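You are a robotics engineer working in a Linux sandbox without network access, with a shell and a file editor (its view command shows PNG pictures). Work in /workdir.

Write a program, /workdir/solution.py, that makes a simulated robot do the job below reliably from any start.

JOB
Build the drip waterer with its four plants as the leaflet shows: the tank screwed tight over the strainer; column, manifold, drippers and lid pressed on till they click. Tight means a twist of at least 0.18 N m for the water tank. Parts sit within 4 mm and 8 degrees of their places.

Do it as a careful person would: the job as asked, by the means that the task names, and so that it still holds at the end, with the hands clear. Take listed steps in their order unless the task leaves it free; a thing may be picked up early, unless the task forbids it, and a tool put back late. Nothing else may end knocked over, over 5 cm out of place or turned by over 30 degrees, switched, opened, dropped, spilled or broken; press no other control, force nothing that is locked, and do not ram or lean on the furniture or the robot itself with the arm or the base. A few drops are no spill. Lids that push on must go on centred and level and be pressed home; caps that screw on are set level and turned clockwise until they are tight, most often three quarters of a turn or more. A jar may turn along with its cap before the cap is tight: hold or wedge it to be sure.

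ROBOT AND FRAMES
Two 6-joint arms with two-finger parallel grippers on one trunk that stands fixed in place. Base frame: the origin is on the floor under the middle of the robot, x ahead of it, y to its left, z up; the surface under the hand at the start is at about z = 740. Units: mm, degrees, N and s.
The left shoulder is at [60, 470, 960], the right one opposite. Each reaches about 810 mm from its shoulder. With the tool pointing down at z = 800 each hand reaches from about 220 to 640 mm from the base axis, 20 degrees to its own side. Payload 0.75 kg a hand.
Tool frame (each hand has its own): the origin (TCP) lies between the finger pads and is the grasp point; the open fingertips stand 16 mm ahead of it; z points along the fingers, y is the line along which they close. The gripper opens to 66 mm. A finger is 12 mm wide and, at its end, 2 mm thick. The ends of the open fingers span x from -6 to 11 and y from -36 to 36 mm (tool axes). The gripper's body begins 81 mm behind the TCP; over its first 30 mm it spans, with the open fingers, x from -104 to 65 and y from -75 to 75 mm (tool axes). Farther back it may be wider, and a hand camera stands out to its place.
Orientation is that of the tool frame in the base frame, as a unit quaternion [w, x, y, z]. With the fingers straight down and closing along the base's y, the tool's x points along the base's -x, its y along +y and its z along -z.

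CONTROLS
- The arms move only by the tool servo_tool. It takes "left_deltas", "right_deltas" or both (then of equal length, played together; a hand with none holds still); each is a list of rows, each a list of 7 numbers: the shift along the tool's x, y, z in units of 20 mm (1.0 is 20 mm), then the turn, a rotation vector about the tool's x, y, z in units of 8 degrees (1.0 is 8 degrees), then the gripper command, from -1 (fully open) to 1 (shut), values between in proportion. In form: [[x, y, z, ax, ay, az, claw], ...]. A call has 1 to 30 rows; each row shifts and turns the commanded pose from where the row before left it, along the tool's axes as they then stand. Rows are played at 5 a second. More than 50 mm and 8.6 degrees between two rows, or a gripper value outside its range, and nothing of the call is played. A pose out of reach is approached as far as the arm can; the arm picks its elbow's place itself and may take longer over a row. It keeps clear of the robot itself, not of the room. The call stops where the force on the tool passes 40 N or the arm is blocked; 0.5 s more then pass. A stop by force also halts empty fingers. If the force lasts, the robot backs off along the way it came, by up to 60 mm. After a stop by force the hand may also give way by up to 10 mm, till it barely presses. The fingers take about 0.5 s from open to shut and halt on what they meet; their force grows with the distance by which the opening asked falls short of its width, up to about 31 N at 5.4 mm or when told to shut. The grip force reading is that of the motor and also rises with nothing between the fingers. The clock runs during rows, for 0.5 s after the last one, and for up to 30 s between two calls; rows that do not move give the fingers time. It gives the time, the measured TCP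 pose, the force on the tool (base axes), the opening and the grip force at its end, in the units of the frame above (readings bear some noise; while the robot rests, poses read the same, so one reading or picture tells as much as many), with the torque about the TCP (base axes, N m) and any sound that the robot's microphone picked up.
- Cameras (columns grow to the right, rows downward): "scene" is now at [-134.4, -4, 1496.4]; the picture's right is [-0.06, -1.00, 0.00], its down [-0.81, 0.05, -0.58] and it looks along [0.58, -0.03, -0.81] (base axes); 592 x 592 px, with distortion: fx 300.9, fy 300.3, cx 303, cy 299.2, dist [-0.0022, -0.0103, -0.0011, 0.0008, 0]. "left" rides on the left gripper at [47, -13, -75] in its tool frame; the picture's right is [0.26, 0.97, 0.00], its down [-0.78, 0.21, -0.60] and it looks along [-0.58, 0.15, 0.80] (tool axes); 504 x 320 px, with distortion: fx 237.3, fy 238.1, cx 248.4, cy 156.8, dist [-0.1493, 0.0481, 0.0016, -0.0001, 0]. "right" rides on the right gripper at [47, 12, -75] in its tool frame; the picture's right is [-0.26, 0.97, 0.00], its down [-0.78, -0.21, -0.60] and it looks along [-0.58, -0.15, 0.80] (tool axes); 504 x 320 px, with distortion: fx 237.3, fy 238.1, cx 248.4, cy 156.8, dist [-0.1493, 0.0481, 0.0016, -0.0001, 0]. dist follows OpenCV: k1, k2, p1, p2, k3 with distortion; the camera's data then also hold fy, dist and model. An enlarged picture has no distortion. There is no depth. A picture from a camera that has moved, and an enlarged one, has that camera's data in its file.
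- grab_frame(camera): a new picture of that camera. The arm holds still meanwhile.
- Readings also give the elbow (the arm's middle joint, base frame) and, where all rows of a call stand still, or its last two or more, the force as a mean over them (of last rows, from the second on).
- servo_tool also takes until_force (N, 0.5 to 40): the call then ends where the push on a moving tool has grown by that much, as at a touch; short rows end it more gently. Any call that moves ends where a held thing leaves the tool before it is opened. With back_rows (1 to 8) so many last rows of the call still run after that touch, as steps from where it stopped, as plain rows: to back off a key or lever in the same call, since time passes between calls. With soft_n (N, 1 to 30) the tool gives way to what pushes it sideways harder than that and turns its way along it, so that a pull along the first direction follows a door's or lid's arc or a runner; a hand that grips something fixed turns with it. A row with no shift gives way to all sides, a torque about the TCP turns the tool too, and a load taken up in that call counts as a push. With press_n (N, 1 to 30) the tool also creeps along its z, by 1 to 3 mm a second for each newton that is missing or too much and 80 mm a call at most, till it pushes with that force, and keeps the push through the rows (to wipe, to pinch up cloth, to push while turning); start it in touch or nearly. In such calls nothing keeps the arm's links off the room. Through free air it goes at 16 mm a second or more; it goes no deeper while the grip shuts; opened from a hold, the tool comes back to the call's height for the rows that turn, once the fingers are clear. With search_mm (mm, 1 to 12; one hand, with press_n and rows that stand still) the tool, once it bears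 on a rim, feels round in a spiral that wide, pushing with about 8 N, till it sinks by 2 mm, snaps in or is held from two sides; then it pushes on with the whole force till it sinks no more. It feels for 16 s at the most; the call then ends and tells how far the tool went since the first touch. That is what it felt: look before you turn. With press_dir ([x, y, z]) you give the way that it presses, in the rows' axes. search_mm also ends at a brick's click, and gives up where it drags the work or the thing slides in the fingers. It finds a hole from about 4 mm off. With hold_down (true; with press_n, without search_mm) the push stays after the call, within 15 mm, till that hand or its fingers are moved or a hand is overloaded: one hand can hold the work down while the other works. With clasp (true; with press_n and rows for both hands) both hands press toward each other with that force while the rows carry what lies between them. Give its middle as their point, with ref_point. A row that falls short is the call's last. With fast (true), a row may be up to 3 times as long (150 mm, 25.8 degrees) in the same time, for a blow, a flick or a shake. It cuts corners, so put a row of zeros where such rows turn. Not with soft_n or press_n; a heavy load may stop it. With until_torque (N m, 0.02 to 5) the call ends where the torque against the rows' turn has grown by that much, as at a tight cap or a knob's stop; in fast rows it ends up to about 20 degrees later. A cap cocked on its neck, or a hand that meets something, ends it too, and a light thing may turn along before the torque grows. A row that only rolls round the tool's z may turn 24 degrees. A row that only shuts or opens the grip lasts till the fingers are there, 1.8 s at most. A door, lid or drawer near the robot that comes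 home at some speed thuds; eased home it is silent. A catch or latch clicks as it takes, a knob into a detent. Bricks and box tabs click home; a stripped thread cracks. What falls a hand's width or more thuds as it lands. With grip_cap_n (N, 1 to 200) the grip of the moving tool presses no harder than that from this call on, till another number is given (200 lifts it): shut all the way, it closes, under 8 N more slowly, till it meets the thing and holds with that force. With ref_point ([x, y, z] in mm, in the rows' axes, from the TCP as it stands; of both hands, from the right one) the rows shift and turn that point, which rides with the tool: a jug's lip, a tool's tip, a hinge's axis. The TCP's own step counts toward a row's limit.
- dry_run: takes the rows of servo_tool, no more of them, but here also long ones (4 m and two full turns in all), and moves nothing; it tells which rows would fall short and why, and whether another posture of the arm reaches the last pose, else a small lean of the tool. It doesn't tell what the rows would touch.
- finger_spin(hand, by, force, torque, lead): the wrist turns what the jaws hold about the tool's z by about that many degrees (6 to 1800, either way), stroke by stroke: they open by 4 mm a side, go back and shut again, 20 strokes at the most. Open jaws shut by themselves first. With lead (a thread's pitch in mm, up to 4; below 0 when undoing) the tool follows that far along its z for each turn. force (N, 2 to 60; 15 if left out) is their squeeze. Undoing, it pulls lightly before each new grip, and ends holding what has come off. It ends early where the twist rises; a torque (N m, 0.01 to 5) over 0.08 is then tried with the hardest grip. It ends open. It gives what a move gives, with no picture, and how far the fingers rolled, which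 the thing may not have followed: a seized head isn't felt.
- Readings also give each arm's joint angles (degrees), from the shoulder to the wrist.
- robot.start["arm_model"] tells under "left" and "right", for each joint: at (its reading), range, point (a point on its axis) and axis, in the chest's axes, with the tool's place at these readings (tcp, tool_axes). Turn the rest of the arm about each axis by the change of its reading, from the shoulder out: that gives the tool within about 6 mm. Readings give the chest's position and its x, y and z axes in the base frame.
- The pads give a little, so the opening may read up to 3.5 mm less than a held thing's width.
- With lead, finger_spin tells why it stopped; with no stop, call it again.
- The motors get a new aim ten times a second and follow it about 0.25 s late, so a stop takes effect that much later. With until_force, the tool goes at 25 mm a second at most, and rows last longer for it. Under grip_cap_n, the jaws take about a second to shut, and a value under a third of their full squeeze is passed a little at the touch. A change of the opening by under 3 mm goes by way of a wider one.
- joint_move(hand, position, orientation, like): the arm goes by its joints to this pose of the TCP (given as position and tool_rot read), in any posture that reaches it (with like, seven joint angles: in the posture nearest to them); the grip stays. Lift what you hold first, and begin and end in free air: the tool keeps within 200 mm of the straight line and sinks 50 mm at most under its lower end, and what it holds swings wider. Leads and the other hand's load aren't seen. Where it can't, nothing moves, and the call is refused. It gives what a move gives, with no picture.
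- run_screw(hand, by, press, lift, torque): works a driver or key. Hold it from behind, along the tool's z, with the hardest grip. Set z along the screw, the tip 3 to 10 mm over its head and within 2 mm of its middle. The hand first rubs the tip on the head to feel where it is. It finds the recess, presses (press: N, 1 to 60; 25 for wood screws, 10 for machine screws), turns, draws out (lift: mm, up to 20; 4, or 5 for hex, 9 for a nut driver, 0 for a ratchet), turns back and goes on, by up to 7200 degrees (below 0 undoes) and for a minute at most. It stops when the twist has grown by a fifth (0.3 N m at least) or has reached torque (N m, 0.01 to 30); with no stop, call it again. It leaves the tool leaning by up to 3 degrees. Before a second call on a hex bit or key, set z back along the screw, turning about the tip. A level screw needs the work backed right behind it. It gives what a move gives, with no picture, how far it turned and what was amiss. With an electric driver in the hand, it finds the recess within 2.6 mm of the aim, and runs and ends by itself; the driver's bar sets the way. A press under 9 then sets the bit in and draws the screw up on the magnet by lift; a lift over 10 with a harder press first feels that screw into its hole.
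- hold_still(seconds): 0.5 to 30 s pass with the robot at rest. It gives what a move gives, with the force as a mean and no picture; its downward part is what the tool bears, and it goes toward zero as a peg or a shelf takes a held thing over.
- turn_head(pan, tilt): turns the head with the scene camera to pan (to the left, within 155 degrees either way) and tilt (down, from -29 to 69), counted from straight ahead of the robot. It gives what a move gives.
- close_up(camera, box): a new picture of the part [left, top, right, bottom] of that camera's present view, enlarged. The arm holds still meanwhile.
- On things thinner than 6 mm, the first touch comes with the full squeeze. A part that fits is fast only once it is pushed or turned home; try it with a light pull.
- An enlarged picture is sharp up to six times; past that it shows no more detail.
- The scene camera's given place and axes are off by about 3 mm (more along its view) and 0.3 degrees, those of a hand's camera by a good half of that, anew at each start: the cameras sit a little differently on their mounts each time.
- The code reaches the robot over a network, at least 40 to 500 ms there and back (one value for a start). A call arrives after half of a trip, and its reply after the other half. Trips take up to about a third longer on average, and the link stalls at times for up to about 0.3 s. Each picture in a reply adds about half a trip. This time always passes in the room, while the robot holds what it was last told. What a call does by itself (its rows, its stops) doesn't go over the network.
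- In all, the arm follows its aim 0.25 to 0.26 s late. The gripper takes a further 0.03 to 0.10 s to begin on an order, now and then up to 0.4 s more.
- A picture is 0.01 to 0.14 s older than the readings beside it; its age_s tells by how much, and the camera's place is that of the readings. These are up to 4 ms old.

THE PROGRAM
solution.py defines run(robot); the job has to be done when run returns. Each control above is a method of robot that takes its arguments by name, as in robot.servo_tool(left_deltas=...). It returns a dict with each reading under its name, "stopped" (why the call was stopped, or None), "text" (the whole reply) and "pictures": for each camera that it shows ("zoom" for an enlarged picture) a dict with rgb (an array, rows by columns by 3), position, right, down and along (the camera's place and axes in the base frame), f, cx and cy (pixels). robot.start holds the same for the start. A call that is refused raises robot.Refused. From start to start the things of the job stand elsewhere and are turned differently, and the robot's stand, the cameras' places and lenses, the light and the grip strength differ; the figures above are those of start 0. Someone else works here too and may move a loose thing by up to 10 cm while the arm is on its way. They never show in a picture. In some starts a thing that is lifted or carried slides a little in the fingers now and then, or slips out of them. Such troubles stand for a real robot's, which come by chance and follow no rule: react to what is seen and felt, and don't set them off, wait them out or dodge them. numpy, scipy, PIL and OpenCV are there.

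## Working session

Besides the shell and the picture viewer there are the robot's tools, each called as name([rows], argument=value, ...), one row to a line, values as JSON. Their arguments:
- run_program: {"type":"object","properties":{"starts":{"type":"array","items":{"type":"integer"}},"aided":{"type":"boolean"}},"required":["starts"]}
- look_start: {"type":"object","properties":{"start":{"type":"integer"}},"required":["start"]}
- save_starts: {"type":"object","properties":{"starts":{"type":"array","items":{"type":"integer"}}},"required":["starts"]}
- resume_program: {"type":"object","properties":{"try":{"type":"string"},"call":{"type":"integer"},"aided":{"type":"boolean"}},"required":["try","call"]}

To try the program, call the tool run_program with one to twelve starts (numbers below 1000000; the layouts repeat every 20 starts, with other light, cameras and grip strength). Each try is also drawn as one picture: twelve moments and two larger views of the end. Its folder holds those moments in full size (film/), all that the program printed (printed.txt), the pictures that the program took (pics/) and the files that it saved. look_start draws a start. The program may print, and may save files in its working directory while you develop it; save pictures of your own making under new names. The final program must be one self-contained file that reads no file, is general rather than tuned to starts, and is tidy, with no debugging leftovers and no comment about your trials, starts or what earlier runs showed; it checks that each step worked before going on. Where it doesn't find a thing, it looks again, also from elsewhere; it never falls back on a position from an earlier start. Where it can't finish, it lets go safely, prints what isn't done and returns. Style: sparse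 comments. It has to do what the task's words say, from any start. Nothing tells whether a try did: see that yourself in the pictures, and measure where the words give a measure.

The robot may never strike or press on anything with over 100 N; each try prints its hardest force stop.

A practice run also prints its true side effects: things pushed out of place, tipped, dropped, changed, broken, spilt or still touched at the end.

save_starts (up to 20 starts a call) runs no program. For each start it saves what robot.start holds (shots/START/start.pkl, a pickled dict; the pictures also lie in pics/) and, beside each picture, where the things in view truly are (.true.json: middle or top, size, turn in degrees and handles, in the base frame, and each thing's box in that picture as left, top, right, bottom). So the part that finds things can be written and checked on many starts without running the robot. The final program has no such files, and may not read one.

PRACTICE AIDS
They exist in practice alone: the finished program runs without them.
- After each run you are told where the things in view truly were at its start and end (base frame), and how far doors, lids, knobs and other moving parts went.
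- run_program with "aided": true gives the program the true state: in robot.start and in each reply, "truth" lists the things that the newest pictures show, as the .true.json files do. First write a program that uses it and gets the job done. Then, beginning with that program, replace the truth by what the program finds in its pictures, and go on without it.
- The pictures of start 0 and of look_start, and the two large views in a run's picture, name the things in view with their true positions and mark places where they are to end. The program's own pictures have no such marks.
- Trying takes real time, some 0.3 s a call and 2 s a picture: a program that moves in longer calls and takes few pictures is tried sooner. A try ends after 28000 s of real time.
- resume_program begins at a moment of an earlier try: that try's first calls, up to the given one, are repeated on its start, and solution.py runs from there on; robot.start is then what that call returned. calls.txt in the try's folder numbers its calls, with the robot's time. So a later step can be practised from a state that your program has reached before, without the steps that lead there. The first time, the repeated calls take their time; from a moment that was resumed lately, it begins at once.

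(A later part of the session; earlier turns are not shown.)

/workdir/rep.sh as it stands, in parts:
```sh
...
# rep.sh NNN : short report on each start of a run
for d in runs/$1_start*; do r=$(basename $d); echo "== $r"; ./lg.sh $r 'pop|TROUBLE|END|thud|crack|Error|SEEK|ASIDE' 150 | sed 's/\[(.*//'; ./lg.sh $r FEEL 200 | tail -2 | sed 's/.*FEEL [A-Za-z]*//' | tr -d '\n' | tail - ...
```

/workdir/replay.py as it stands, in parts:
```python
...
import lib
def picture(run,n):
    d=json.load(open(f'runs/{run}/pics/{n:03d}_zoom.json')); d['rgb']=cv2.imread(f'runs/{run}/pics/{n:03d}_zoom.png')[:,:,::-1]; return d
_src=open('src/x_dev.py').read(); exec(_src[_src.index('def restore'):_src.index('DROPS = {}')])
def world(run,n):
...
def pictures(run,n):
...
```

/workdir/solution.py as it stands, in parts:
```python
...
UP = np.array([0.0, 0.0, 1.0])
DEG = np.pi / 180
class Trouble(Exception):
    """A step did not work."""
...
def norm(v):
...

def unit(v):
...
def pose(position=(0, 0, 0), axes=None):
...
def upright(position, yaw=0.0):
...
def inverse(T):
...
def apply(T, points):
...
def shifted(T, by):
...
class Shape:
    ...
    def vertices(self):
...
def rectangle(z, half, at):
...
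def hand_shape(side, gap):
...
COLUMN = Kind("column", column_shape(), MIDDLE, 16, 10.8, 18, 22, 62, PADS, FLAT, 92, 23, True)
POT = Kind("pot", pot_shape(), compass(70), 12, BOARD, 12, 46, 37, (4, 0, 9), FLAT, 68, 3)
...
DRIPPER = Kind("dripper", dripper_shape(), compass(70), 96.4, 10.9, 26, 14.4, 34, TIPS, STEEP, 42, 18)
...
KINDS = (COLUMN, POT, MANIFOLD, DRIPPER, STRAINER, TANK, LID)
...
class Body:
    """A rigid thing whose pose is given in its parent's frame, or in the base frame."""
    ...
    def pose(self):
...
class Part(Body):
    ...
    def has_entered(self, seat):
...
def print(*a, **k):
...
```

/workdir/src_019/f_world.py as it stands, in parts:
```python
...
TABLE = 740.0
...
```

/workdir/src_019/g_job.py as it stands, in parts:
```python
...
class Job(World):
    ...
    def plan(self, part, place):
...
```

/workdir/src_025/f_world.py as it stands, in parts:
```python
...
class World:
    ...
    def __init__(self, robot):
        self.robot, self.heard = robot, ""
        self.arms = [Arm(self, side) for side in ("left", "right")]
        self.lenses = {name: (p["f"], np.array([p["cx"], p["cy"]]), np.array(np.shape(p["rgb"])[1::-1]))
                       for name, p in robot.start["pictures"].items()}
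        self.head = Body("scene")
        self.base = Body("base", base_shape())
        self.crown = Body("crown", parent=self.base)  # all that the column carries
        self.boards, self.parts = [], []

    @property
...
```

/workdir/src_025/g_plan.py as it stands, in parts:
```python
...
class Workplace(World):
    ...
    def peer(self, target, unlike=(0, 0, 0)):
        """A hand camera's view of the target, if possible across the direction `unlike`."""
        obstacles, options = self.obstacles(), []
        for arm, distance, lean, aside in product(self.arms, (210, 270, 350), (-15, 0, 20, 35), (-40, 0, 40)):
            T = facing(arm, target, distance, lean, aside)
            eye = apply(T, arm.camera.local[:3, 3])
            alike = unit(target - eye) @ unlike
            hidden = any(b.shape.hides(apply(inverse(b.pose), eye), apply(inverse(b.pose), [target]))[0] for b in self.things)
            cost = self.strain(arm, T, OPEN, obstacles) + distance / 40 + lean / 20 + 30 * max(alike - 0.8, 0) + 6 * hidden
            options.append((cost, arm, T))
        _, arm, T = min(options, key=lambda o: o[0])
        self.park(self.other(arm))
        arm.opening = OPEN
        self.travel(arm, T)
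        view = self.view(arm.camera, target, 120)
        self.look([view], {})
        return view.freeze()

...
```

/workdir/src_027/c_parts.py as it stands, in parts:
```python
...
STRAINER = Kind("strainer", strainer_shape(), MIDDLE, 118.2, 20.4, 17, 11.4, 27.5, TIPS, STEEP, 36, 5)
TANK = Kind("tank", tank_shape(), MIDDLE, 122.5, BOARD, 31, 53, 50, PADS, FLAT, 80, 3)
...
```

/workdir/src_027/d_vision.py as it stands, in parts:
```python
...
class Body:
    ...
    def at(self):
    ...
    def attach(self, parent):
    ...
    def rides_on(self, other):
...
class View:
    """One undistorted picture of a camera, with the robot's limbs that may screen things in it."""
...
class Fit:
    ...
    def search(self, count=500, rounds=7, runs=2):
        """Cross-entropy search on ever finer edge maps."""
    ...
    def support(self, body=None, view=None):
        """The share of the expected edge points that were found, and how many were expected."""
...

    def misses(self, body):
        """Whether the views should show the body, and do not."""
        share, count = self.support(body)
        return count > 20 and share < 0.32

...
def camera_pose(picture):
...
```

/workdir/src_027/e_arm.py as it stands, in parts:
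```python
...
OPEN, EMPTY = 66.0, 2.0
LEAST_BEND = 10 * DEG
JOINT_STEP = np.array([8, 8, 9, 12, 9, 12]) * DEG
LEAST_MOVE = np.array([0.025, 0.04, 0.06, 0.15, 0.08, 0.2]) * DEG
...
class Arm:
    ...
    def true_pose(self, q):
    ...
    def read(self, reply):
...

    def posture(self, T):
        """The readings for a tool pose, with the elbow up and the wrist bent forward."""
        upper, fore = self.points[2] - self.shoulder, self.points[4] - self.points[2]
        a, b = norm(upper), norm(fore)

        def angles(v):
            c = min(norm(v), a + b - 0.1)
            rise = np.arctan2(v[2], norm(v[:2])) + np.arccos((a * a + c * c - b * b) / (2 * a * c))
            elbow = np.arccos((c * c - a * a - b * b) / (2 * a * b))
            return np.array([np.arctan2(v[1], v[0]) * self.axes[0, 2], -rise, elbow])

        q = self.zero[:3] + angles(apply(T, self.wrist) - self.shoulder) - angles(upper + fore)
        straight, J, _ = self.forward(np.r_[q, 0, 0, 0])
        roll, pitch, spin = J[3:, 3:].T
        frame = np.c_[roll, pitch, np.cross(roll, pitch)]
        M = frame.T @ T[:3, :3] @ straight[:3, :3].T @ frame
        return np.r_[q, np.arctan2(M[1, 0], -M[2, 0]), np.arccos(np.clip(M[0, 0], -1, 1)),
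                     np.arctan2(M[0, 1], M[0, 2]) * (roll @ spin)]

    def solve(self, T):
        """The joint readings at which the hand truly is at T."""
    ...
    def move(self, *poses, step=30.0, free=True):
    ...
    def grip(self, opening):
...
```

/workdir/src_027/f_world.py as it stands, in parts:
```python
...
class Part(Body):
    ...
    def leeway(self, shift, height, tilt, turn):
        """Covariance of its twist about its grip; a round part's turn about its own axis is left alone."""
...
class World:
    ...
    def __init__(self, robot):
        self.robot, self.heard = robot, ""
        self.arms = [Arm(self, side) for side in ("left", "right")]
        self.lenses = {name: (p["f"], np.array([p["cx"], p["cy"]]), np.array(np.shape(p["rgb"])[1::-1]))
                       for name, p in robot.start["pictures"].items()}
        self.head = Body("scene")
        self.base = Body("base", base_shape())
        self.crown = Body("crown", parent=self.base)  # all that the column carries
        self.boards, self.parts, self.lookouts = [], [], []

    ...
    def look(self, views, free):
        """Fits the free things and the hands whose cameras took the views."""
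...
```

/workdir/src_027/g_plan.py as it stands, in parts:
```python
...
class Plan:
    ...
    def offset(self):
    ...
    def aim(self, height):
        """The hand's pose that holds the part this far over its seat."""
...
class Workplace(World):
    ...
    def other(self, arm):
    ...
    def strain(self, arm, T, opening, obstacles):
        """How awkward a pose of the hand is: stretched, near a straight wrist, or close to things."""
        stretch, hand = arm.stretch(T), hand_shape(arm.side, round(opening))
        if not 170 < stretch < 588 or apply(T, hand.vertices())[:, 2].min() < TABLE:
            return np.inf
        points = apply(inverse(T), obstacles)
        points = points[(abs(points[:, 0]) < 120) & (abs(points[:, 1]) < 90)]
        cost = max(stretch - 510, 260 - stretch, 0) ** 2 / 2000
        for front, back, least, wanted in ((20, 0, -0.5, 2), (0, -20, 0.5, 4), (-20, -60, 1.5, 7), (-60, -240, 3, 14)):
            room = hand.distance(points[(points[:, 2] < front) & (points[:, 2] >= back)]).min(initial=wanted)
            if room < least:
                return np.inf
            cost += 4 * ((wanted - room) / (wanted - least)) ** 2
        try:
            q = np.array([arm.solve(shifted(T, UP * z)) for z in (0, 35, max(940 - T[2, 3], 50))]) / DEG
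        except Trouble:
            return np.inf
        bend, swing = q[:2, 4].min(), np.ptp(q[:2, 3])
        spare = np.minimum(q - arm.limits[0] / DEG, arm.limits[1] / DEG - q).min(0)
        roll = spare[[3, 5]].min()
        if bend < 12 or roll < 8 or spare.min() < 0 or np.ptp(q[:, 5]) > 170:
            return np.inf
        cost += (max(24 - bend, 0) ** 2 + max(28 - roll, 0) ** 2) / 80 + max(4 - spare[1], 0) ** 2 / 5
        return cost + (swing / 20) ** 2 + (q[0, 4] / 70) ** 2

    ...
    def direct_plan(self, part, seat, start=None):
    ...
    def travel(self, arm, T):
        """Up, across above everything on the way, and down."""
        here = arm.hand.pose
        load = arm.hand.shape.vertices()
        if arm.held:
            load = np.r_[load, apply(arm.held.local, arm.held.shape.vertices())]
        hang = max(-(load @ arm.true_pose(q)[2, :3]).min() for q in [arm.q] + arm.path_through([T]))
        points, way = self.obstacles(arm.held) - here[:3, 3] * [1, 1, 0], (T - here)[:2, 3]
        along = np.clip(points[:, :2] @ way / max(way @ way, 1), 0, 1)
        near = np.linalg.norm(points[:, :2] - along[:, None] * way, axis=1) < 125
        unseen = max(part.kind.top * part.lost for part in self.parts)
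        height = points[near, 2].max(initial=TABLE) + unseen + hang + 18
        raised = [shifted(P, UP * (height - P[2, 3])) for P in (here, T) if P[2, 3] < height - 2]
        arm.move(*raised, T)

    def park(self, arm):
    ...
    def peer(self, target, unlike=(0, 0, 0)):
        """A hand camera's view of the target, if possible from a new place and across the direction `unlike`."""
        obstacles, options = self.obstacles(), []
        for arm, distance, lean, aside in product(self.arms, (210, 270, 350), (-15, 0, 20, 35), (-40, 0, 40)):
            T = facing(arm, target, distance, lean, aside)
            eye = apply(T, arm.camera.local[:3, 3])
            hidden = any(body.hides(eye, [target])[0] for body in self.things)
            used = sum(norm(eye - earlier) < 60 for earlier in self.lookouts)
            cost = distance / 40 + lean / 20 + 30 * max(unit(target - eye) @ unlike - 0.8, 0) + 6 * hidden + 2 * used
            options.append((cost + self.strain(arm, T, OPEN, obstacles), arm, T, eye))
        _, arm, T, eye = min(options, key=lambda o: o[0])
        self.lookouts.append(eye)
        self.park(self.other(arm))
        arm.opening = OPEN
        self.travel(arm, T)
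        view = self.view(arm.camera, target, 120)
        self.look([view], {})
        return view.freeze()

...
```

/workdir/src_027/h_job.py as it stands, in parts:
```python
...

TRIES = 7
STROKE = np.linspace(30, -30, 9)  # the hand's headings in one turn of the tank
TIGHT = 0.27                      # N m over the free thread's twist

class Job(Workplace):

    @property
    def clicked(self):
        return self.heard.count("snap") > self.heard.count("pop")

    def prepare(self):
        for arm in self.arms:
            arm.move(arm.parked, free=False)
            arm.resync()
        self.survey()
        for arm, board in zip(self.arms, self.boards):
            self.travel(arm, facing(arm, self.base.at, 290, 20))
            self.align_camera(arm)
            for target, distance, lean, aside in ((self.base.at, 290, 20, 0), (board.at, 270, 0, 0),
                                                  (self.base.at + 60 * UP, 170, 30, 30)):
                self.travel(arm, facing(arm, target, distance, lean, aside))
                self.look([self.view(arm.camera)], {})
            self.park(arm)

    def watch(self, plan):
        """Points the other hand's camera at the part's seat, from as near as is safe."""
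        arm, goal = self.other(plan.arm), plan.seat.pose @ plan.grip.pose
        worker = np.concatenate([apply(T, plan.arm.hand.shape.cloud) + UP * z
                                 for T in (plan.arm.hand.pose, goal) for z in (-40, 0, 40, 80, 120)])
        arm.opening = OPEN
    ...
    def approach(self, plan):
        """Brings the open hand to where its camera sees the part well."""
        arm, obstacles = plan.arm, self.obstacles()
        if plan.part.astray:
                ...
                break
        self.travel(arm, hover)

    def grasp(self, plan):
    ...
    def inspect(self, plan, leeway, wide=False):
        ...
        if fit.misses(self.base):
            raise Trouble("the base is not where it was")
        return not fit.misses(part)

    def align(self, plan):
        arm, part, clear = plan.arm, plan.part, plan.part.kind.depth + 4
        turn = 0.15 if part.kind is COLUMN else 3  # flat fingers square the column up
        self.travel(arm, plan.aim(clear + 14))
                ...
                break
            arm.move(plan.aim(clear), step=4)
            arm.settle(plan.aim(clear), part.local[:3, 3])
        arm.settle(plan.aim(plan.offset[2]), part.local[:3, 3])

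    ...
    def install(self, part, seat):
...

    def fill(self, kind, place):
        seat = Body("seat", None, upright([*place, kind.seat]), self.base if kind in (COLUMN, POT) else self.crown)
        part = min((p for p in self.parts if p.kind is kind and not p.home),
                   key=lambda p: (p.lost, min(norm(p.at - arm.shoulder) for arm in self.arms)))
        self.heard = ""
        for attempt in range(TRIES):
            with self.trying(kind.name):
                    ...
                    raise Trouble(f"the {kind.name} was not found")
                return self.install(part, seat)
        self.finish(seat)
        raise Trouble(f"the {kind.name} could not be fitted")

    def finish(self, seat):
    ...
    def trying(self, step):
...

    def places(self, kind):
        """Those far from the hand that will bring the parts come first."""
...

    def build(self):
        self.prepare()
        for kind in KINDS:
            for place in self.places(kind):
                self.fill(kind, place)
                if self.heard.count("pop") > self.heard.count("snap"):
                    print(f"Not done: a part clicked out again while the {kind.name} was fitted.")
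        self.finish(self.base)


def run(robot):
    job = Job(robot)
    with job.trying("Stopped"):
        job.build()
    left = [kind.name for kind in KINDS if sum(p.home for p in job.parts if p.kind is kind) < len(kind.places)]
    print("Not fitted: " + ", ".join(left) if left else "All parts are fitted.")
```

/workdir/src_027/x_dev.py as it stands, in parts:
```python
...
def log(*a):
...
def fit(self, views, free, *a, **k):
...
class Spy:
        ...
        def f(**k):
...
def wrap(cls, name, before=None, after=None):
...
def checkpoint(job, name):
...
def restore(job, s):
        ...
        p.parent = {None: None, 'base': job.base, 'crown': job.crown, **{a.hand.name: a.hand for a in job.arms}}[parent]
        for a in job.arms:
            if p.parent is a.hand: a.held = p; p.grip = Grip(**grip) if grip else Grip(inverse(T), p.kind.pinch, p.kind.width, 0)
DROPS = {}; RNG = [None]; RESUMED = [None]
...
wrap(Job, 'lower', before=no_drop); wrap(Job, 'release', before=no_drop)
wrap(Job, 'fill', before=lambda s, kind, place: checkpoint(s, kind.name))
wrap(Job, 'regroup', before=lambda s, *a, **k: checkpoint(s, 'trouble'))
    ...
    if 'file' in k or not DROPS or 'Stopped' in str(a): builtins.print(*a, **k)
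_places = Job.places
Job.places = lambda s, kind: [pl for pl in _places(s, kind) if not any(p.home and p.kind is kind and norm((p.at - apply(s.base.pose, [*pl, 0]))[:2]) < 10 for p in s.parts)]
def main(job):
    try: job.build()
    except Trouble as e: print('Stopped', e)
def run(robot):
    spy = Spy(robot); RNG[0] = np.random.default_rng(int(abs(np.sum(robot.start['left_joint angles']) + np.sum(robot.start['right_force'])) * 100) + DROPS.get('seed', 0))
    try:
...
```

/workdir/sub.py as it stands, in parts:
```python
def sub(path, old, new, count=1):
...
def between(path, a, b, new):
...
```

```bash
cd /workdir && cat > /tmp/e7.py <<'EOF'
from sub import *
sub('src/f_world.py', "self.boards, self.parts, self.lookouts = [], [], []", "self.boards, self.parts = [], []\n        self.tried = []  # wrist places that the present step has used")
sub('src/e_arm.py', "LEAST_BEND = 10 * DEG\n", "REACH = 588.0          # from shoulder to wrist\nDECK = (185.0, 858.0)  # the robot's platform, ahead and up\nLEAST_BEND = 10 * DEG\n")
sub('src/e_arm.py', "    def posture(self, T):", '''    def within_reach(self, T):
        """T, drawn level towards the shoulder if it lies too far out."""
        x, y, z = apply(T, self.wrist) - self.shoulder
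        share = np.sqrt(np.clip((REACH ** 2 - z * z) / (x * x + y * y), 0, 1))
        return shifted(T, (share - 1) * np.array([x, y, 0]))

    def posture(self, T):''')
between('src/g_plan.py', '        """How awkward a pose of the hand is', "        points = apply(inverse(T), obstacles)", '''        """How awkward a hand's pose is: stretched, near a straight wrist, close to things, or tried before."""
        stretch, hand = arm.stretch(T), hand_shape(arm.side, round(opening))
        on_deck = (apply(T, rectangle(-81, (85, 75), (-20, 0)))[:, ::2] < DECK).all(1).any()
        if on_deck or not 170 < stretch < REACH or apply(T, hand.vertices())[:, 2].min() < TABLE:
            return np.inf
''')
sub('src/g_plan.py', "        cost = max(stretch - 510, 260 - stretch, 0) ** 2 / 2000\n", """        cost = max(stretch - 510, 260 - stretch, 0) ** 2 / 2000
        cost += 1.5 * sum(norm(apply(T, arm.wrist) - place) < 50 for place in self.tried)
""")
sub('src/g_plan.py', "        arm.move(*raised, T)", "        arm.move(*map(arm.within_reach, raised), T)")
between('src/g_plan.py', "            used = sum(norm(eye", "        self.park(self.other(arm))\n        arm.opening = OPEN\n        self.travel(arm, T)\n        view", '''            cost = distance / 40 + lean / 20 + 30 * max(unit(target - eye) @ unlike - 0.8, 0) + 6 * hidden
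            options.append((cost + self.strain(arm, T, OPEN, obstacles), arm, T))
        _, arm, T = min(options, key=lambda o: o[0])
        self.tried.append(apply(T, arm.wrist))
''')
sub('src/g_plan.py', "if possible from a new place and across", "if possible across")
sub('src/h_job.py', "        self.travel(arm, hover)\n", "        self.tried.append(apply(T, arm.wrist))\n        self.travel(arm, hover)\n")
sub('src/h_job.py', '''        self.heard = ""
''', '''        self.heard, self.tried = "", []
''')
sub('src/h_job.py', "            arm.move(plan.aim(clear), step=4)\n", """            if plan.offset[2] < clear - 3:
                arm.move(shifted(arm.hand.pose, UP * (clear + 8 - plan.offset[2])), step=4, free=False)
            arm.move(plan.aim(clear), step=4)
""")
EOF
PYTHONPATH=. python /tmp/e7.py; python build.py final; awk 'length>120{print FILENAME": "FNR": "length}' solution.py
cat > t23.py <<'EOF'
"""offline: lying dripper near the deck, lying tank far out"""
from replay import *
def show(p):
    T=p.part.pose@p.grip.taking; return f'{p.arm.side} c{p.cost:.1f} {T[:3,3].round()} head {np.arctan2(T[1,2],T[0,2])/DEG:.0f} lean {np.arccos(-T[2,2])/DEG:.0f}'
for run,n,name in (('028_start20',406,'dripper'),('028_start24',611,'tank')):
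    j=world(run,n); part=[p for p in j.parts if p.name==name and p.astray and not p.home][0]; k=part.kind
    seat=Body('seat',None,upright([*j.places(k)[min(2,len(k.places)-1)],k.seat]),j.crown)
    for a in j.arms:
        a.q=a.solve(a.parked) if not a.held else a.posture(a.command); a.hand.local=a.true_pose(a.q); a.follow=lambda path,free,a=a: print('  path',len(path),[a.true_pose(q)[:3,3].round().tolist() for q in path[::6]+path[-1:]])
    for i in range(4 if not part.grip else 1):
        p=j.direct_plan(part,seat); print(show(p))
        j.travel(p.arm,p.aim(49)) if part.grip else j.approach(p)
EOF
python t23.py | sed 's/\.0//g' | cut -c1-220
```

```text
right c0.8 [ 330. -166.  761.] head -9 lean 23
  path 18 [[339, -460, 1005], [326, -343, 938], [310, -206, 860], [306, -167, 803]]
right c1 [ 330. -163.  762.] head -34 lean 30
  path 18 [[339, -460, 1005], [330, -338, 938], [320, -195, 861], [317, -154, 803]]
right c1.2 [ 326. -160.  761.] head -34 lean 50
  path 18 [[340, -460, 1005], [334, -341, 940], [328, -201, 865], [326, -160, 802]]
right c1.2 [ 324. -161.  760.] head 54 lean 10
  path 32 [[340, -465, 1007], [336, -418, 979], [330, -347, 938], [324, -271, 893], [318, -207, 855], [315, -174, 819], [315, -174, 801]]
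right c2.7 [ 568. -150.  826.] head 63 lean 12
  path 43 [[566, -151, 838], [542, -164, 986], [535, -155, 1018], [532, -126, 1017], [529, -89, 1016], [527, -52, 1017], [524, -23, 1018], [523, -14, 959], [523, -14, 959]]
```

```bash
cd /workdir && cat > t24.py <<'EOF'
from replay import *
import re
kind=TANK
st=pickle.load(open('shots/0/start.pkl','rb')); nominal=[a.camera.local for a in Job(types.SimpleNamespace(start=st,Refused=KeyError)).arms]
for run in sys.argv[1:]:
    run=run.split('/')[-1]; L=open(f'runs/{run}/log.txt').read(); m=re.search(r'\[(\d+)\] CHECKPOINT tank',L)
    if not m: continue
    n=int(m[1]); L=L[m.end():].split('ALIGN')[0]; out=[]
    for c,views,off in re.findall(r'\[(\d+)\] FIT\d+ \S+ (.*?)\|.*\n\[\d+\] INSPECT \w+ \[(.*?)\]',L):
        j=world(run,n); part,s=[[p for p in j.parts if p.kind is k][0] for k in (TANK,STRAINER)]; part.parent=j.crown; part.local=upright(UP*kind.seat+apply(inverse(pose(0,j.crown.pose[:3,:3])),np.array(off.split(),float))); V=[]
        ns=pictures(run,int(c)-len(views.split())+1)
        for k,side in zip(ns,(1,0)):
            a=j.arms[side]; pic=picture(run,k); a.q=a.posture(camera_pose(pic)@inverse(nominal[side])); a.hand.local=a.true_pose(a.q); a.hand.shape=hand_shape(a.side,66 if side==0 else 52)
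            V.append(View(a.camera,pic,[b.hand for b in j.arms]))
        if 'scene' in views: V.append(View(j.head,picture(run,ns[2]),[b.hand for b in j.arms]))
        out.append('%.2f/%d'%j.look(V,{part:part.leeway(2,2,2,0)}).support(s))
    print(run,*out)
EOF
(python t24.py runs/026_start* runs/028_start20 runs/024_start1* > a.txt & python t24.py runs/025_start* runs/024_start2* > b.txt; wait); cat a.txt b.txt
```

```text
026_start32 0.62/129 0.71/45
026_start33 0.57/121 0.65/42
026_start34 0.58/126 0.63/43
026_start35 0.69/138 0.67/48
026_start36 0.51/124 0.54/45
026_start37 0.59/124 0.69/46
026_start38 0.47/130 0.48/48
026_start39 0.51/125 0.54/46
028_start20 0.21/146 0.25/117 0.00/43 0.00/43 0.00/42 0.00/42
024_start18 0.59/125 0.52/41
024_start19 0.31/125 0.34/43
025_start24 0.50/127 0.52/46
025_start26 0.68/123 0.82/43
025_start27 0.40/130 0.50/45
025_start28 0.45/130 0.56/48
025_start29 0.34/137 0.43/43
025_start30 0.38/103 0.62/46
025_start31 0.57/126 0.67/43
024_start20 0.38/123 0.48/43
024_start21 0.36/136 0.45/47
024_start22 0.33/135 0.37/42
024_start23 0.55/143 0.67/48
```

```bash
cd /workdir && cat > /tmp/e8.py <<'EOF'
from sub import *
sub('src/d_vision.py', "    def misses(self, body):", "    def misses(self, body, least=0.32):")
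sub('src/d_vision.py', "return count > 20 and share < 0.32", "return count > 20 and share < least")
sub('src/h_job.py', '''            raise Trouble("the base is not where it was")
''', '''            raise Trouble("the base is not where it was")
        strainer = next(p for p in self.parts if p.kind is STRAINER)
        if part.kind is TANK and plan.offset[2] > TANK.depth and fit.misses(strainer, 0.1):
            strainer.home, strainer.lost = False, True
            raise Trouble("the strainer is no longer in its seat")
''')
sub('src/h_job.py', '''class Job(Workplace):

''', '''class Job(Workplace):
    """The leaflet's steps, each checked and, if need be, tried again."""

    def __init__(self, robot):
        super().__init__(robot)
        self.seats = {}
        for kind in KINDS:
            carrier = self.base if kind in (COLUMN, POT) else self.crown
            self.seats.update({Body("seat", None, upright([*at, kind.seat]), carrier): kind for at in kind.places})

    @property
    def empty_seats(self):
        """In the leaflet's order; of one kind, those far from the hand that brings the parts come first."""
        def order(seat):
            return KINDS.index(self.seats[seat]), -norm(seat.at - self.arms[seat.parent is self.crown].shoulder)
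        return sorted((seat for seat in self.seats if not any(p.home and p.rides_on(seat) for p in self.parts)), key=order)

''')
sub('src/h_job.py', '''        return sorted((seat for seat in self.seats if not any(p.home and p.rides_on(seat) for p in self.parts)), key=order)
''', '''
        fitted = [part for part in self.parts if part.home]
        return sorted((seat for seat in self.seats if not any(part.rides_on(seat) for part in fitted)), key=order)
''')
between('src/h_job.py', "    def fill(self, kind, place):", "        part = min((p for p", '''    def fill(self, seat):
        kind = self.seats[seat]
''')
sub('src/h_job.py', '''                return self.install(part, seat)
''', '''                return self.install(part, seat)
            if self.empty_seats[0] is not seat:
                return self.finish(seat)
''')
between('src/h_job.py', "    def places(self, kind):", None, '''    def build(self):
        self.prepare()
        for _ in range(len(self.seats) + SETBACKS):
            for seat in self.empty_seats[:1]:
                self.fill(seat)
                if self.heard.count("pop") > self.heard.count("snap"):
                    print(f"Not done: a part clicked out again while the {self.seats[seat].name} was fitted.")
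        self.finish(self.base)


def run(robot):
    job = Job(robot)
    with job.trying("Stopped"):
        job.build()
    left = [job.seats[seat].name for seat in job.empty_seats]
    print("Not fitted: " + ", ".join(left) if left else "All parts are fitted.")
''')
sub('src/h_job.py', "TRIES = 7\n", "TRIES, SETBACKS = 7, 4\n")
sub('src/x_dev.py', "wrap(Job, 'fill', before=lambda s, kind, place: checkpoint(s, kind.name))", "wrap(Job, 'fill', before=lambda s, seat: checkpoint(s, s.seats[seat].name))")
between('src/x_dev.py', "_places = Job.places", "def main(job):", "")
sub('src/x_dev.py', "        for a in job.arms:\n            if p.parent is a.hand:", "        for seat, k in job.seats.items():\n            if p.home and k is p.kind and p.has_entered(seat): p.attach(seat)\n        for a in job.arms:\n            if p.parent is a.hand:")
sub('src/x_dev.py', "    except Trouble as e: print('Stopped', e)\n", "    except Trouble as e: print('Stopped', e)\n    log('LEFT', [job.seats[s].name for s in job.empty_seats])\n")
open('replay.py','a').write("\nJob.places=lambda s,kind:[tuple(x.local[:2,3]) for x in sorted((x for x in s.seats if s.seats[x] is kind),key=lambda x:-norm(x.at-s.arms[x.parent is s.crown].shoulder))]\n")
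EOF
PYTHONPATH=. python /tmp/e8.py; python build.py final; awk 'length>120{print FILENAME": "FNR": "length}' solution.py
python - <<'EOF'
from replay import *
for n in sorted(int(f.split('_')[-1][:-4]) for f in glob.glob('runs/026_start33/state_*.pkl'))[::4]:
    j=world('026_start33',n); print([(j.seats[s].name[:3],*s.at[:2].round().astype(int).tolist()) for s in j.empty_seats])
EOF
cat > m13.py <<'EOF'
DROPS.update(column=.3, manifold=.3, pot=.25, dripper=.4, strainer=.6, tank=.5, lid=.7, rows=(17, 34), seed=9)
_fill = Job.fill; SKIPPED = []
def fill(self, seat):
    kind = self.seats[seat]
    if kind is STRAINER and not SKIPPED and RNG[0].random() < .5:
        p = next(p for p in self.parts if p.kind is kind); p.parent, p.local, p.home = seat, np.eye(4), True; SKIPPED.append(1); return log('SKIPPED strainer')
    try: _fill(self, seat)
    except Trouble as e:
        if kind not in (POT, DRIPPER): raise
        print('Stopped', e)
        p = max((p for p in self.parts if p.kind is kind and not p.home), key=lambda p: p.astray + 2 * p.lost); p.parent, p.local, p.home, p.lost = seat, np.eye(4), True, False
Job.fill = fill
EOF
python build.py m13.py; sed -i "s/SEEK|ASIDE/SEEK|ASIDE|LEFT|SKIPPED/" rep.sh
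```

```text
[('col', 518, -12), ('pot', 518, -82), ('pot', 588, -12), ('pot', 448, -12), ('pot', 518, 58), ('man', 518, -12), ('dri', 588, -12), ('dri', 518, 58), ('dri', 518, -82), ('dri', 448, -12), ('str', 518, -12), ('tan', 518, -12), ('lid', 518, -12)]
[('pot', 517, 59), ('man', 517, -11), ('dri', 517, 59), ('dri', 587, -11), ('dri', 447, -11), ('dri', 517, -81), ('str', 517, -11), ('tan', 517, -11), ('lid', 517, -11)]
[('dri', 447, -11), ('dri', 517, -81), ('str', 517, -11), ('tan', 517, -11), ('lid', 517, -11)]
[('lid', 517, -11)]
```

run_program(starts=[27,28,29,30,31,33], aided=true)

```text
start 27: the program ran to its end; ended at 1386 s after 785 calls; force stops 0; side effects: none; picture: runs/030_start27/film.png
truly, at the start (base frame, mm): potted jade plant middle [480.0, 346.0, 783.0], turned -91.0 degrees; potted jade plant middle [478.0, 266.0, 783.0], turned -91.0 degrees; potted jade plant middle [580.0, 344.0, 783.0], turned -91.0 degrees; potted jade plant middle [578.0, 264.0, 783.0], turned -91.0 degrees; yellow strainer middle [387.0, -404.0, 778.0], turned -101.0 degrees; square column middle [526.0, 190.0, 797.0], turned -91.0 degrees; cross manifold middle [551.0, -374.0, 768.0], turned -101.0 degrees; red dripper middle [425.0, -207.0, 772.0], turned -101.0 degrees; red dripper middle [416.0, -256.0, 772.0], turned -101.0 degrees; red dripper middle [406.0, -305.0, 772.0], turned -101.0 degrees; red dripper middle [397.0, -354.0, 772.0], turned -101.0 degrees; water tank middle [632.0, -247.0, 789.0], turned -101.0 degrees; tank lid middle [514.0, -224.0, 763.0], turned -101.0 degrees; waterer parts board middle [514.0, -326.0, 758.0], turned -101.0 degrees; waterer base middle [525.0, -15.0, 757.0], turned -90.0 degrees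; waterer pot board middle [528.0, 265.0, 754.0], turned -91.0 degrees
truly, at the end (base frame, mm): potted jade plant middle [525.0, -85.0, 786.0], turned -36.0 degrees; potted jade plant middle [595.0, -15.0, 786.0], turned -86.0 degrees; potted jade plant middle [457.0, -15.0, 786.0], turned 164.0 degrees; potted jade plant middle [526.0, 55.0, 786.0], turned -176.0 degrees; yellow strainer middle [525.0, -15.0, 875.0], turned -21.0 degrees; square column middle [525.0, -15.0, 802.0], turned -2.0 degrees; cross manifold middle [525.0, -15.0, 855.0], turned -91.0 degrees; red dripper middle [455.0, -14.0, 858.0], turned -41.0 degrees; red dripper middle [524.0, -85.0, 858.0], turned -142.0 degrees; red dripper middle [526.0, 55.0, 858.0], turned -11.0 degrees; water tank middle [525.0, -15.0, 903.0], turned -107.0 degrees; tank lid middle [525.0, -15.0, 949.0], turned -131.0 degrees; waterer parts board middle [514.0, -326.0, 758.0], turned -101.0 degrees; waterer pot board middle [528.0, 265.0, 754.0], turned -91.0 degrees

start 28: the program ran to its end; ended at 1864 s after 901 calls; force stops 0; side effects: none; picture: runs/030_start28/film.png
truly, at the start (base frame, mm): potted jade plant middle [460.0, 354.0, 783.0], turned -94.0 degrees; potted jade plant middle [454.0, 274.0, 783.0], turned -94.0 degrees; potted jade plant middle [560.0, 347.0, 783.0], turned -94.0 degrees; potted jade plant middle [554.0, 267.0, 783.0], turned -94.0 degrees; yellow strainer middle [397.0, -424.0, 778.0], turned -94.0 degrees; square column middle [499.0, 196.0, 797.0], turned -94.0 degrees; cross manifold middle [556.0, -375.0, 768.0], turned -94.0 degrees; red dripper middle [411.0, -224.0, 772.0], turned -94.0 degrees; red dripper middle [407.0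, -274.0, 772.0], turned -94.0 degrees; red dripper middle [404.0, -324.0, 772.0], turned -94.0 degrees; red dripper middle [400.0, -374.0, 772.0], turned -94.0 degrees; water tank middle [620.0, -239.0, 789.0], turned -94.0 degrees; tank lid middle [500.0, -231.0, 763.0], turned -94.0 degrees; waterer parts board middle [514.0, -332.0, 758.0], turned -94.0 degrees; waterer base middle [525.0, -15.0, 757.0], turned -90.0 degrees; waterer pot board middle [504.0, 270.0, 754.0], turned -94.0 degrees
truly, at the end (base frame, mm): potted jade plant middle [525.0, -85.0, 786.0], turned -29.0 degrees; potted jade plant middle [595.0, -15.0, 786.0], turned 171.0 degrees; potted jade plant middle [455.0, -15.0, 786.0], turned -61.0 degrees; potted jade plant middle [525.0, 56.0, 786.0], turned -51.0 degrees; yellow strainer middle [524.0, -15.0, 875.0], turned -9.0 degrees; square column middle [525.0, -14.0, 802.0], turned -90.0 degrees; cross manifold middle [525.0, -14.0, 855.0], turned -90.0 degrees; red dripper middle [455.0, -14.0, 858.0], turned -2.0 degrees; red dripper middle [524.0, -84.0, 858.0], turned -134.0 degrees; red dripper middle [525.0, 56.0, 858.0], turned -15.0 degrees; water tank middle [525.0, -14.0, 903.0], turned -33.0 degrees; tank lid middle [525.0, -14.0, 949.0], turned -122.0 degrees; waterer parts board middle [514.0, -332.0, 758.0], turned -94.0 degrees; waterer pot board middle [504.0, 270.0, 754.0], turned -94.0 degrees

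start 29: the program ran to its end; ended at 1693 s after 885 calls; force stops 0; side effects: none; picture: runs/030_start29/film.png
truly, at the start (base frame, mm): potted jade plant middle [434.0, 343.0, 783.0], turned -85.0 degrees; potted jade plant middle [442.0, 264.0, 783.0], turned -85.0 degrees; potted jade plant middle [534.0, 353.0, 783.0], turned -85.0 degrees; potted jade plant middle [541.0, 273.0, 783.0], turned -85.0 degrees; yellow strainer middle [375.0, -407.0, 778.0], turned -106.0 degrees; square column middle [498.0, 194.0, 797.0], turned -85.0 degrees; cross manifold middle [541.0, -394.0, 768.0], turned -106.0 degrees; red dripper middle [432.0, -215.0, 772.0], turned -106.0 degrees; red dripper middle [417.0, -263.0, 772.0], turned -106.0 degrees; red dripper middle [403.0, -311.0, 772.0], turned -106.0 degrees; red dripper middle [389.0, -359.0, 772.0], turned -106.0 degrees; water tank middle [633.0, -275.0, 789.0], turned -106.0 degrees; tank lid middle [518.0, -241.0, 763.0], turned -106.0 degrees; waterer parts board middle [509.0, -342.0, 758.0], turned -106.0 degrees; waterer base middle [525.0, -15.0, 757.0], turned -90.0 degrees; waterer pot board middle [491.0, 268.0, 754.0], turned -85.0 degrees
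truly, at the end (base frame, mm): potted jade plant middle [523.0, -84.0, 786.0], turned -14.0 degrees; potted jade plant middle [594.0, -13.0, 786.0], turned -70.0 degrees; potted jade plant middle [455.0, -16.0, 786.0], turned -60.0 degrees; potted jade plant middle [523.0, 56.0, 786.0], turned -115.0 degrees; yellow strainer middle [525.0, -15.0, 875.0], turned -118.0 degrees; square column middle [524.0, -14.0, 802.0], turned 179.0 degrees; cross manifold middle [524.0, -14.0, 855.0], turned -90.0 degrees; red dripper middle [454.0, -15.0, 858.0], turned -122.0 degrees; red dripper middle [524.0, -84.0, 858.0], turned -43.0 degrees; red dripper middle [524.0, 56.0, 858.0], turned -26.0 degrees; water tank middle [524.0, -14.0, 903.0], turned 6.0 degrees; tank lid middle [524.0, -14.0, 949.0], turned -152.0 degrees; waterer parts board middle [509.0, -343.0, 758.0], turned -106.0 degrees; waterer pot board middle [491.0, 268.0, 754.0], turned -85.0 degrees

start 30: the program ran to its end; ended at 1712 s after 713 calls; force stops 0; side effects: none; picture: runs/030_start30/film.png
truly, at the start (base frame, mm): potted jade plant middle [475.0, 353.0, 783.0], turned -93.0 degrees; potted jade plant middle [470.0, 273.0, 783.0], turned -93.0 degrees; potted jade plant middle [575.0, 347.0, 783.0], turned -93.0 degrees; potted jade plant middle [570.0, 267.0, 783.0], turned -93.0 degrees; yellow strainer middle [382.0, -438.0, 778.0], turned -96.0 degrees; square column middle [515.0, 195.0, 797.0], turned -93.0 degrees; cross manifold middle [543.0, -394.0, 768.0], turned -96.0 degrees; red dripper middle [403.0, -239.0, 772.0], turned -96.0 degrees; red dripper middle [398.0, -289.0, 772.0], turned -96.0 degrees; red dripper middle [393.0, -339.0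, 772.0], turned -96.0 degrees; red dripper middle [388.0, -389.0, 772.0], turned -96.0 degrees; water tank middle [612.0, -261.0, 789.0], turned -96.0 degrees; tank lid middle [492.0, -248.0, 763.0], turned -96.0 degrees; waterer parts board middle [502.0, -350.0, 758.0], turned -96.0 degrees; waterer base middle [525.0, -15.0, 757.0], turned -90.0 degrees; waterer pot board middle [520.0, 270.0, 754.0], turned -93.0 degrees
truly, at the end (base frame, mm): potted jade plant middle [525.0, -85.0, 786.0], turned -38.0 degrees; potted jade plant middle [595.0, -15.0, 786.0], turned -89.0 degrees; potted jade plant middle [455.0, -14.0, 786.0], turned -68.0 degrees; potted jade plant middle [526.0, 55.0, 786.0], turned -123.0 degrees; yellow strainer middle [382.0, -438.0, 778.0], turned -96.0 degrees; square column middle [525.0, -15.0, 802.0], turned 180.0 degrees; cross manifold middle [525.0, -15.0, 855.0], turned -91.0 degrees; red dripper middle [524.0, -85.0, 858.0], turned -135.0 degrees; red dripper middle [455.0, -14.0, 858.0], turned -125.0 degrees; red dripper middle [526.0, 55.0, 858.0], turned -17.0 degrees; water tank middle [533.0, -52.0, 902.0], turned -47.0 degrees; tank lid middle [492.0, -249.0, 763.0], turned -96.0 degrees; waterer parts board middle [502.0, -350.0, 758.0], turned -96.0 degrees; waterer pot board middle [520.0, 270.0, 754.0], turned -93.0 degrees
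Stopped the tank could not be fitted

start 31: the program ran to its end; ended at 2589 s after 1196 calls; force stops 0; side effects: drip dripper1 on the floor; picture: runs/030_start31/film.png
truly, at the start (base frame, mm): potted jade plant middle [434.0, 351.0, 783.0], turned -96.0 degrees; potted jade plant middle [426.0, 272.0, 783.0], turned -96.0 degrees; potted jade plant middle [533.0, 341.0, 783.0], turned -96.0 degrees; potted jade plant middle [525.0, 262.0, 783.0], turned -96.0 degrees; yellow strainer middle [394.0, -432.0, 778.0], turned -97.0 degrees; square column middle [468.0, 192.0, 797.0], turned -96.0 degrees; cross manifold middle [555.0, -392.0, 768.0], turned -97.0 degrees; red dripper middle [419.0, -234.0, 772.0], turned -97.0 degrees; red dripper middle [413.0, -283.0, 772.0], turned -97.0 degrees; red dripper middle [407.0, -333.0, 772.0], turned -97.0 degrees; red dripper middle [400.0, -382.0, 772.0], turned -97.0 degrees; water tank middle [628.0, -260.0, 789.0], turned -97.0 degrees; tank lid middle [509.0, -245.0, 763.0], turned -97.0 degrees; waterer parts board middle [516.0, -347.0, 758.0], turned -97.0 degrees; waterer pot board middle [476.0, 267.0, 754.0], turned -96.0 degrees; waterer base middle [525.0, -15.0, 757.0], turned -90.0 degrees
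truly, at the end (base frame, mm): potted jade plant middle [525.0, -86.0, 786.0], turned -20.0 degrees; potted jade plant middle [596.0, -14.0, 786.0], turned 155.0 degrees; potted jade plant middle [456.0, -15.0, 786.0], turned -147.0 degrees; potted jade plant middle [525.0, 55.0, 786.0], turned -123.0 degrees; yellow strainer middle [524.0, -14.0, 875.0], turned -125.0 degrees; square column middle [525.0, -14.0, 802.0], turned 179.0 degrees; cross manifold middle [525.0, -14.0, 855.0], turned 0.0 degrees; red dripper middle [525.0, -84.0, 858.0], turned -43.0 degrees; red dripper middle [525.0, 56.0, 858.0], turned -31.0 degrees; water tank middle [525.0, -14.0, 903.0], turned -167.0 degrees; tank lid middle [525.0, -14.0, 949.0], turned -85.0 degrees; waterer parts board middle [516.0, -347.0, 758.0], turned -97.0 degrees; waterer pot board middle [476.0, 267.0, 754.0], turned -96.0 degrees
Stopped the dripper could not be fitted

start 33: the program ran to its end; ended at 2036 s after 962 calls; force stops 0; side effects: none; picture: runs/030_start33/film.png
truly, at the start (base frame, mm): potted jade plant middle [485.0, 349.0, 783.0], turned -91.0 degrees; potted jade plant middle [484.0, 269.0, 783.0], turned -91.0 degrees; potted jade plant middle [585.0, 348.0, 783.0], turned -91.0 degrees; potted jade plant middle [584.0, 268.0, 783.0], turned -91.0 degrees; yellow strainer middle [409.0, -432.0, 778.0], turned -87.0 degrees; square column middle [533.0, 193.0, 797.0], turned -91.0 degrees; cross manifold middle [561.0, -364.0, 768.0], turned -87.0 degrees; red dripper middle [399.0, -232.0, 772.0], turned -87.0 degrees; red dripper middle [402.0, -282.0, 772.0], turned -87.0 degrees; red dripper middle [404.0, -332.0, 772.0], turned -87.0 degrees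; red dripper middle [407.0, -382.0, 772.0], turned -87.0 degrees; water tank middle [609.0, -222.0, 789.0], turned -87.0 degrees; tank lid middle [489.0, -228.0, 763.0], turned -87.0 degrees; waterer parts board middle [514.0, -327.0, 758.0], turned -87.0 degrees; waterer base middle [525.0, -15.0, 757.0], turned -90.0 degrees; waterer pot board middle [534.0, 268.0, 754.0], turned -91.0 degrees
truly, at the end (base frame, mm): potted jade plant middle [525.0, -86.0, 786.0], turned -36.0 degrees; potted jade plant middle [596.0, -14.0, 786.0], turned -158.0 degrees; potted jade plant middle [457.0, -16.0, 786.0], turned -136.0 degrees; potted jade plant middle [527.0, 56.0, 786.0], turned -51.0 degrees; yellow strainer middle [525.0, -14.0, 875.0], turned 171.0 degrees; square column middle [525.0, -15.0, 802.0], turned 179.0 degrees; cross manifold middle [525.0, -15.0, 855.0], turned -1.0 degrees; red dripper middle [524.0, -85.0, 858.0], turned -39.0 degrees; red dripper middle [455.0, -14.0, 858.0], turned -118.0 degrees; red dripper middle [577.0, -120.0, 761.0], turned -5.0 degrees; red dripper middle [526.0, 55.0, 858.0], turned -128.0 degrees; water tank middle [525.0, -15.0, 903.0], turned -24.0 degrees; tank lid middle [525.0, -15.0, 949.0], turned -18.0 degrees; waterer parts board middle [514.0, -327.0, 758.0], turned -87.0 degrees; waterer pot board middle [534.0, 268.0, 754.0], turned -91.0 degrees
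Stopped the dripper could not be fitted
```

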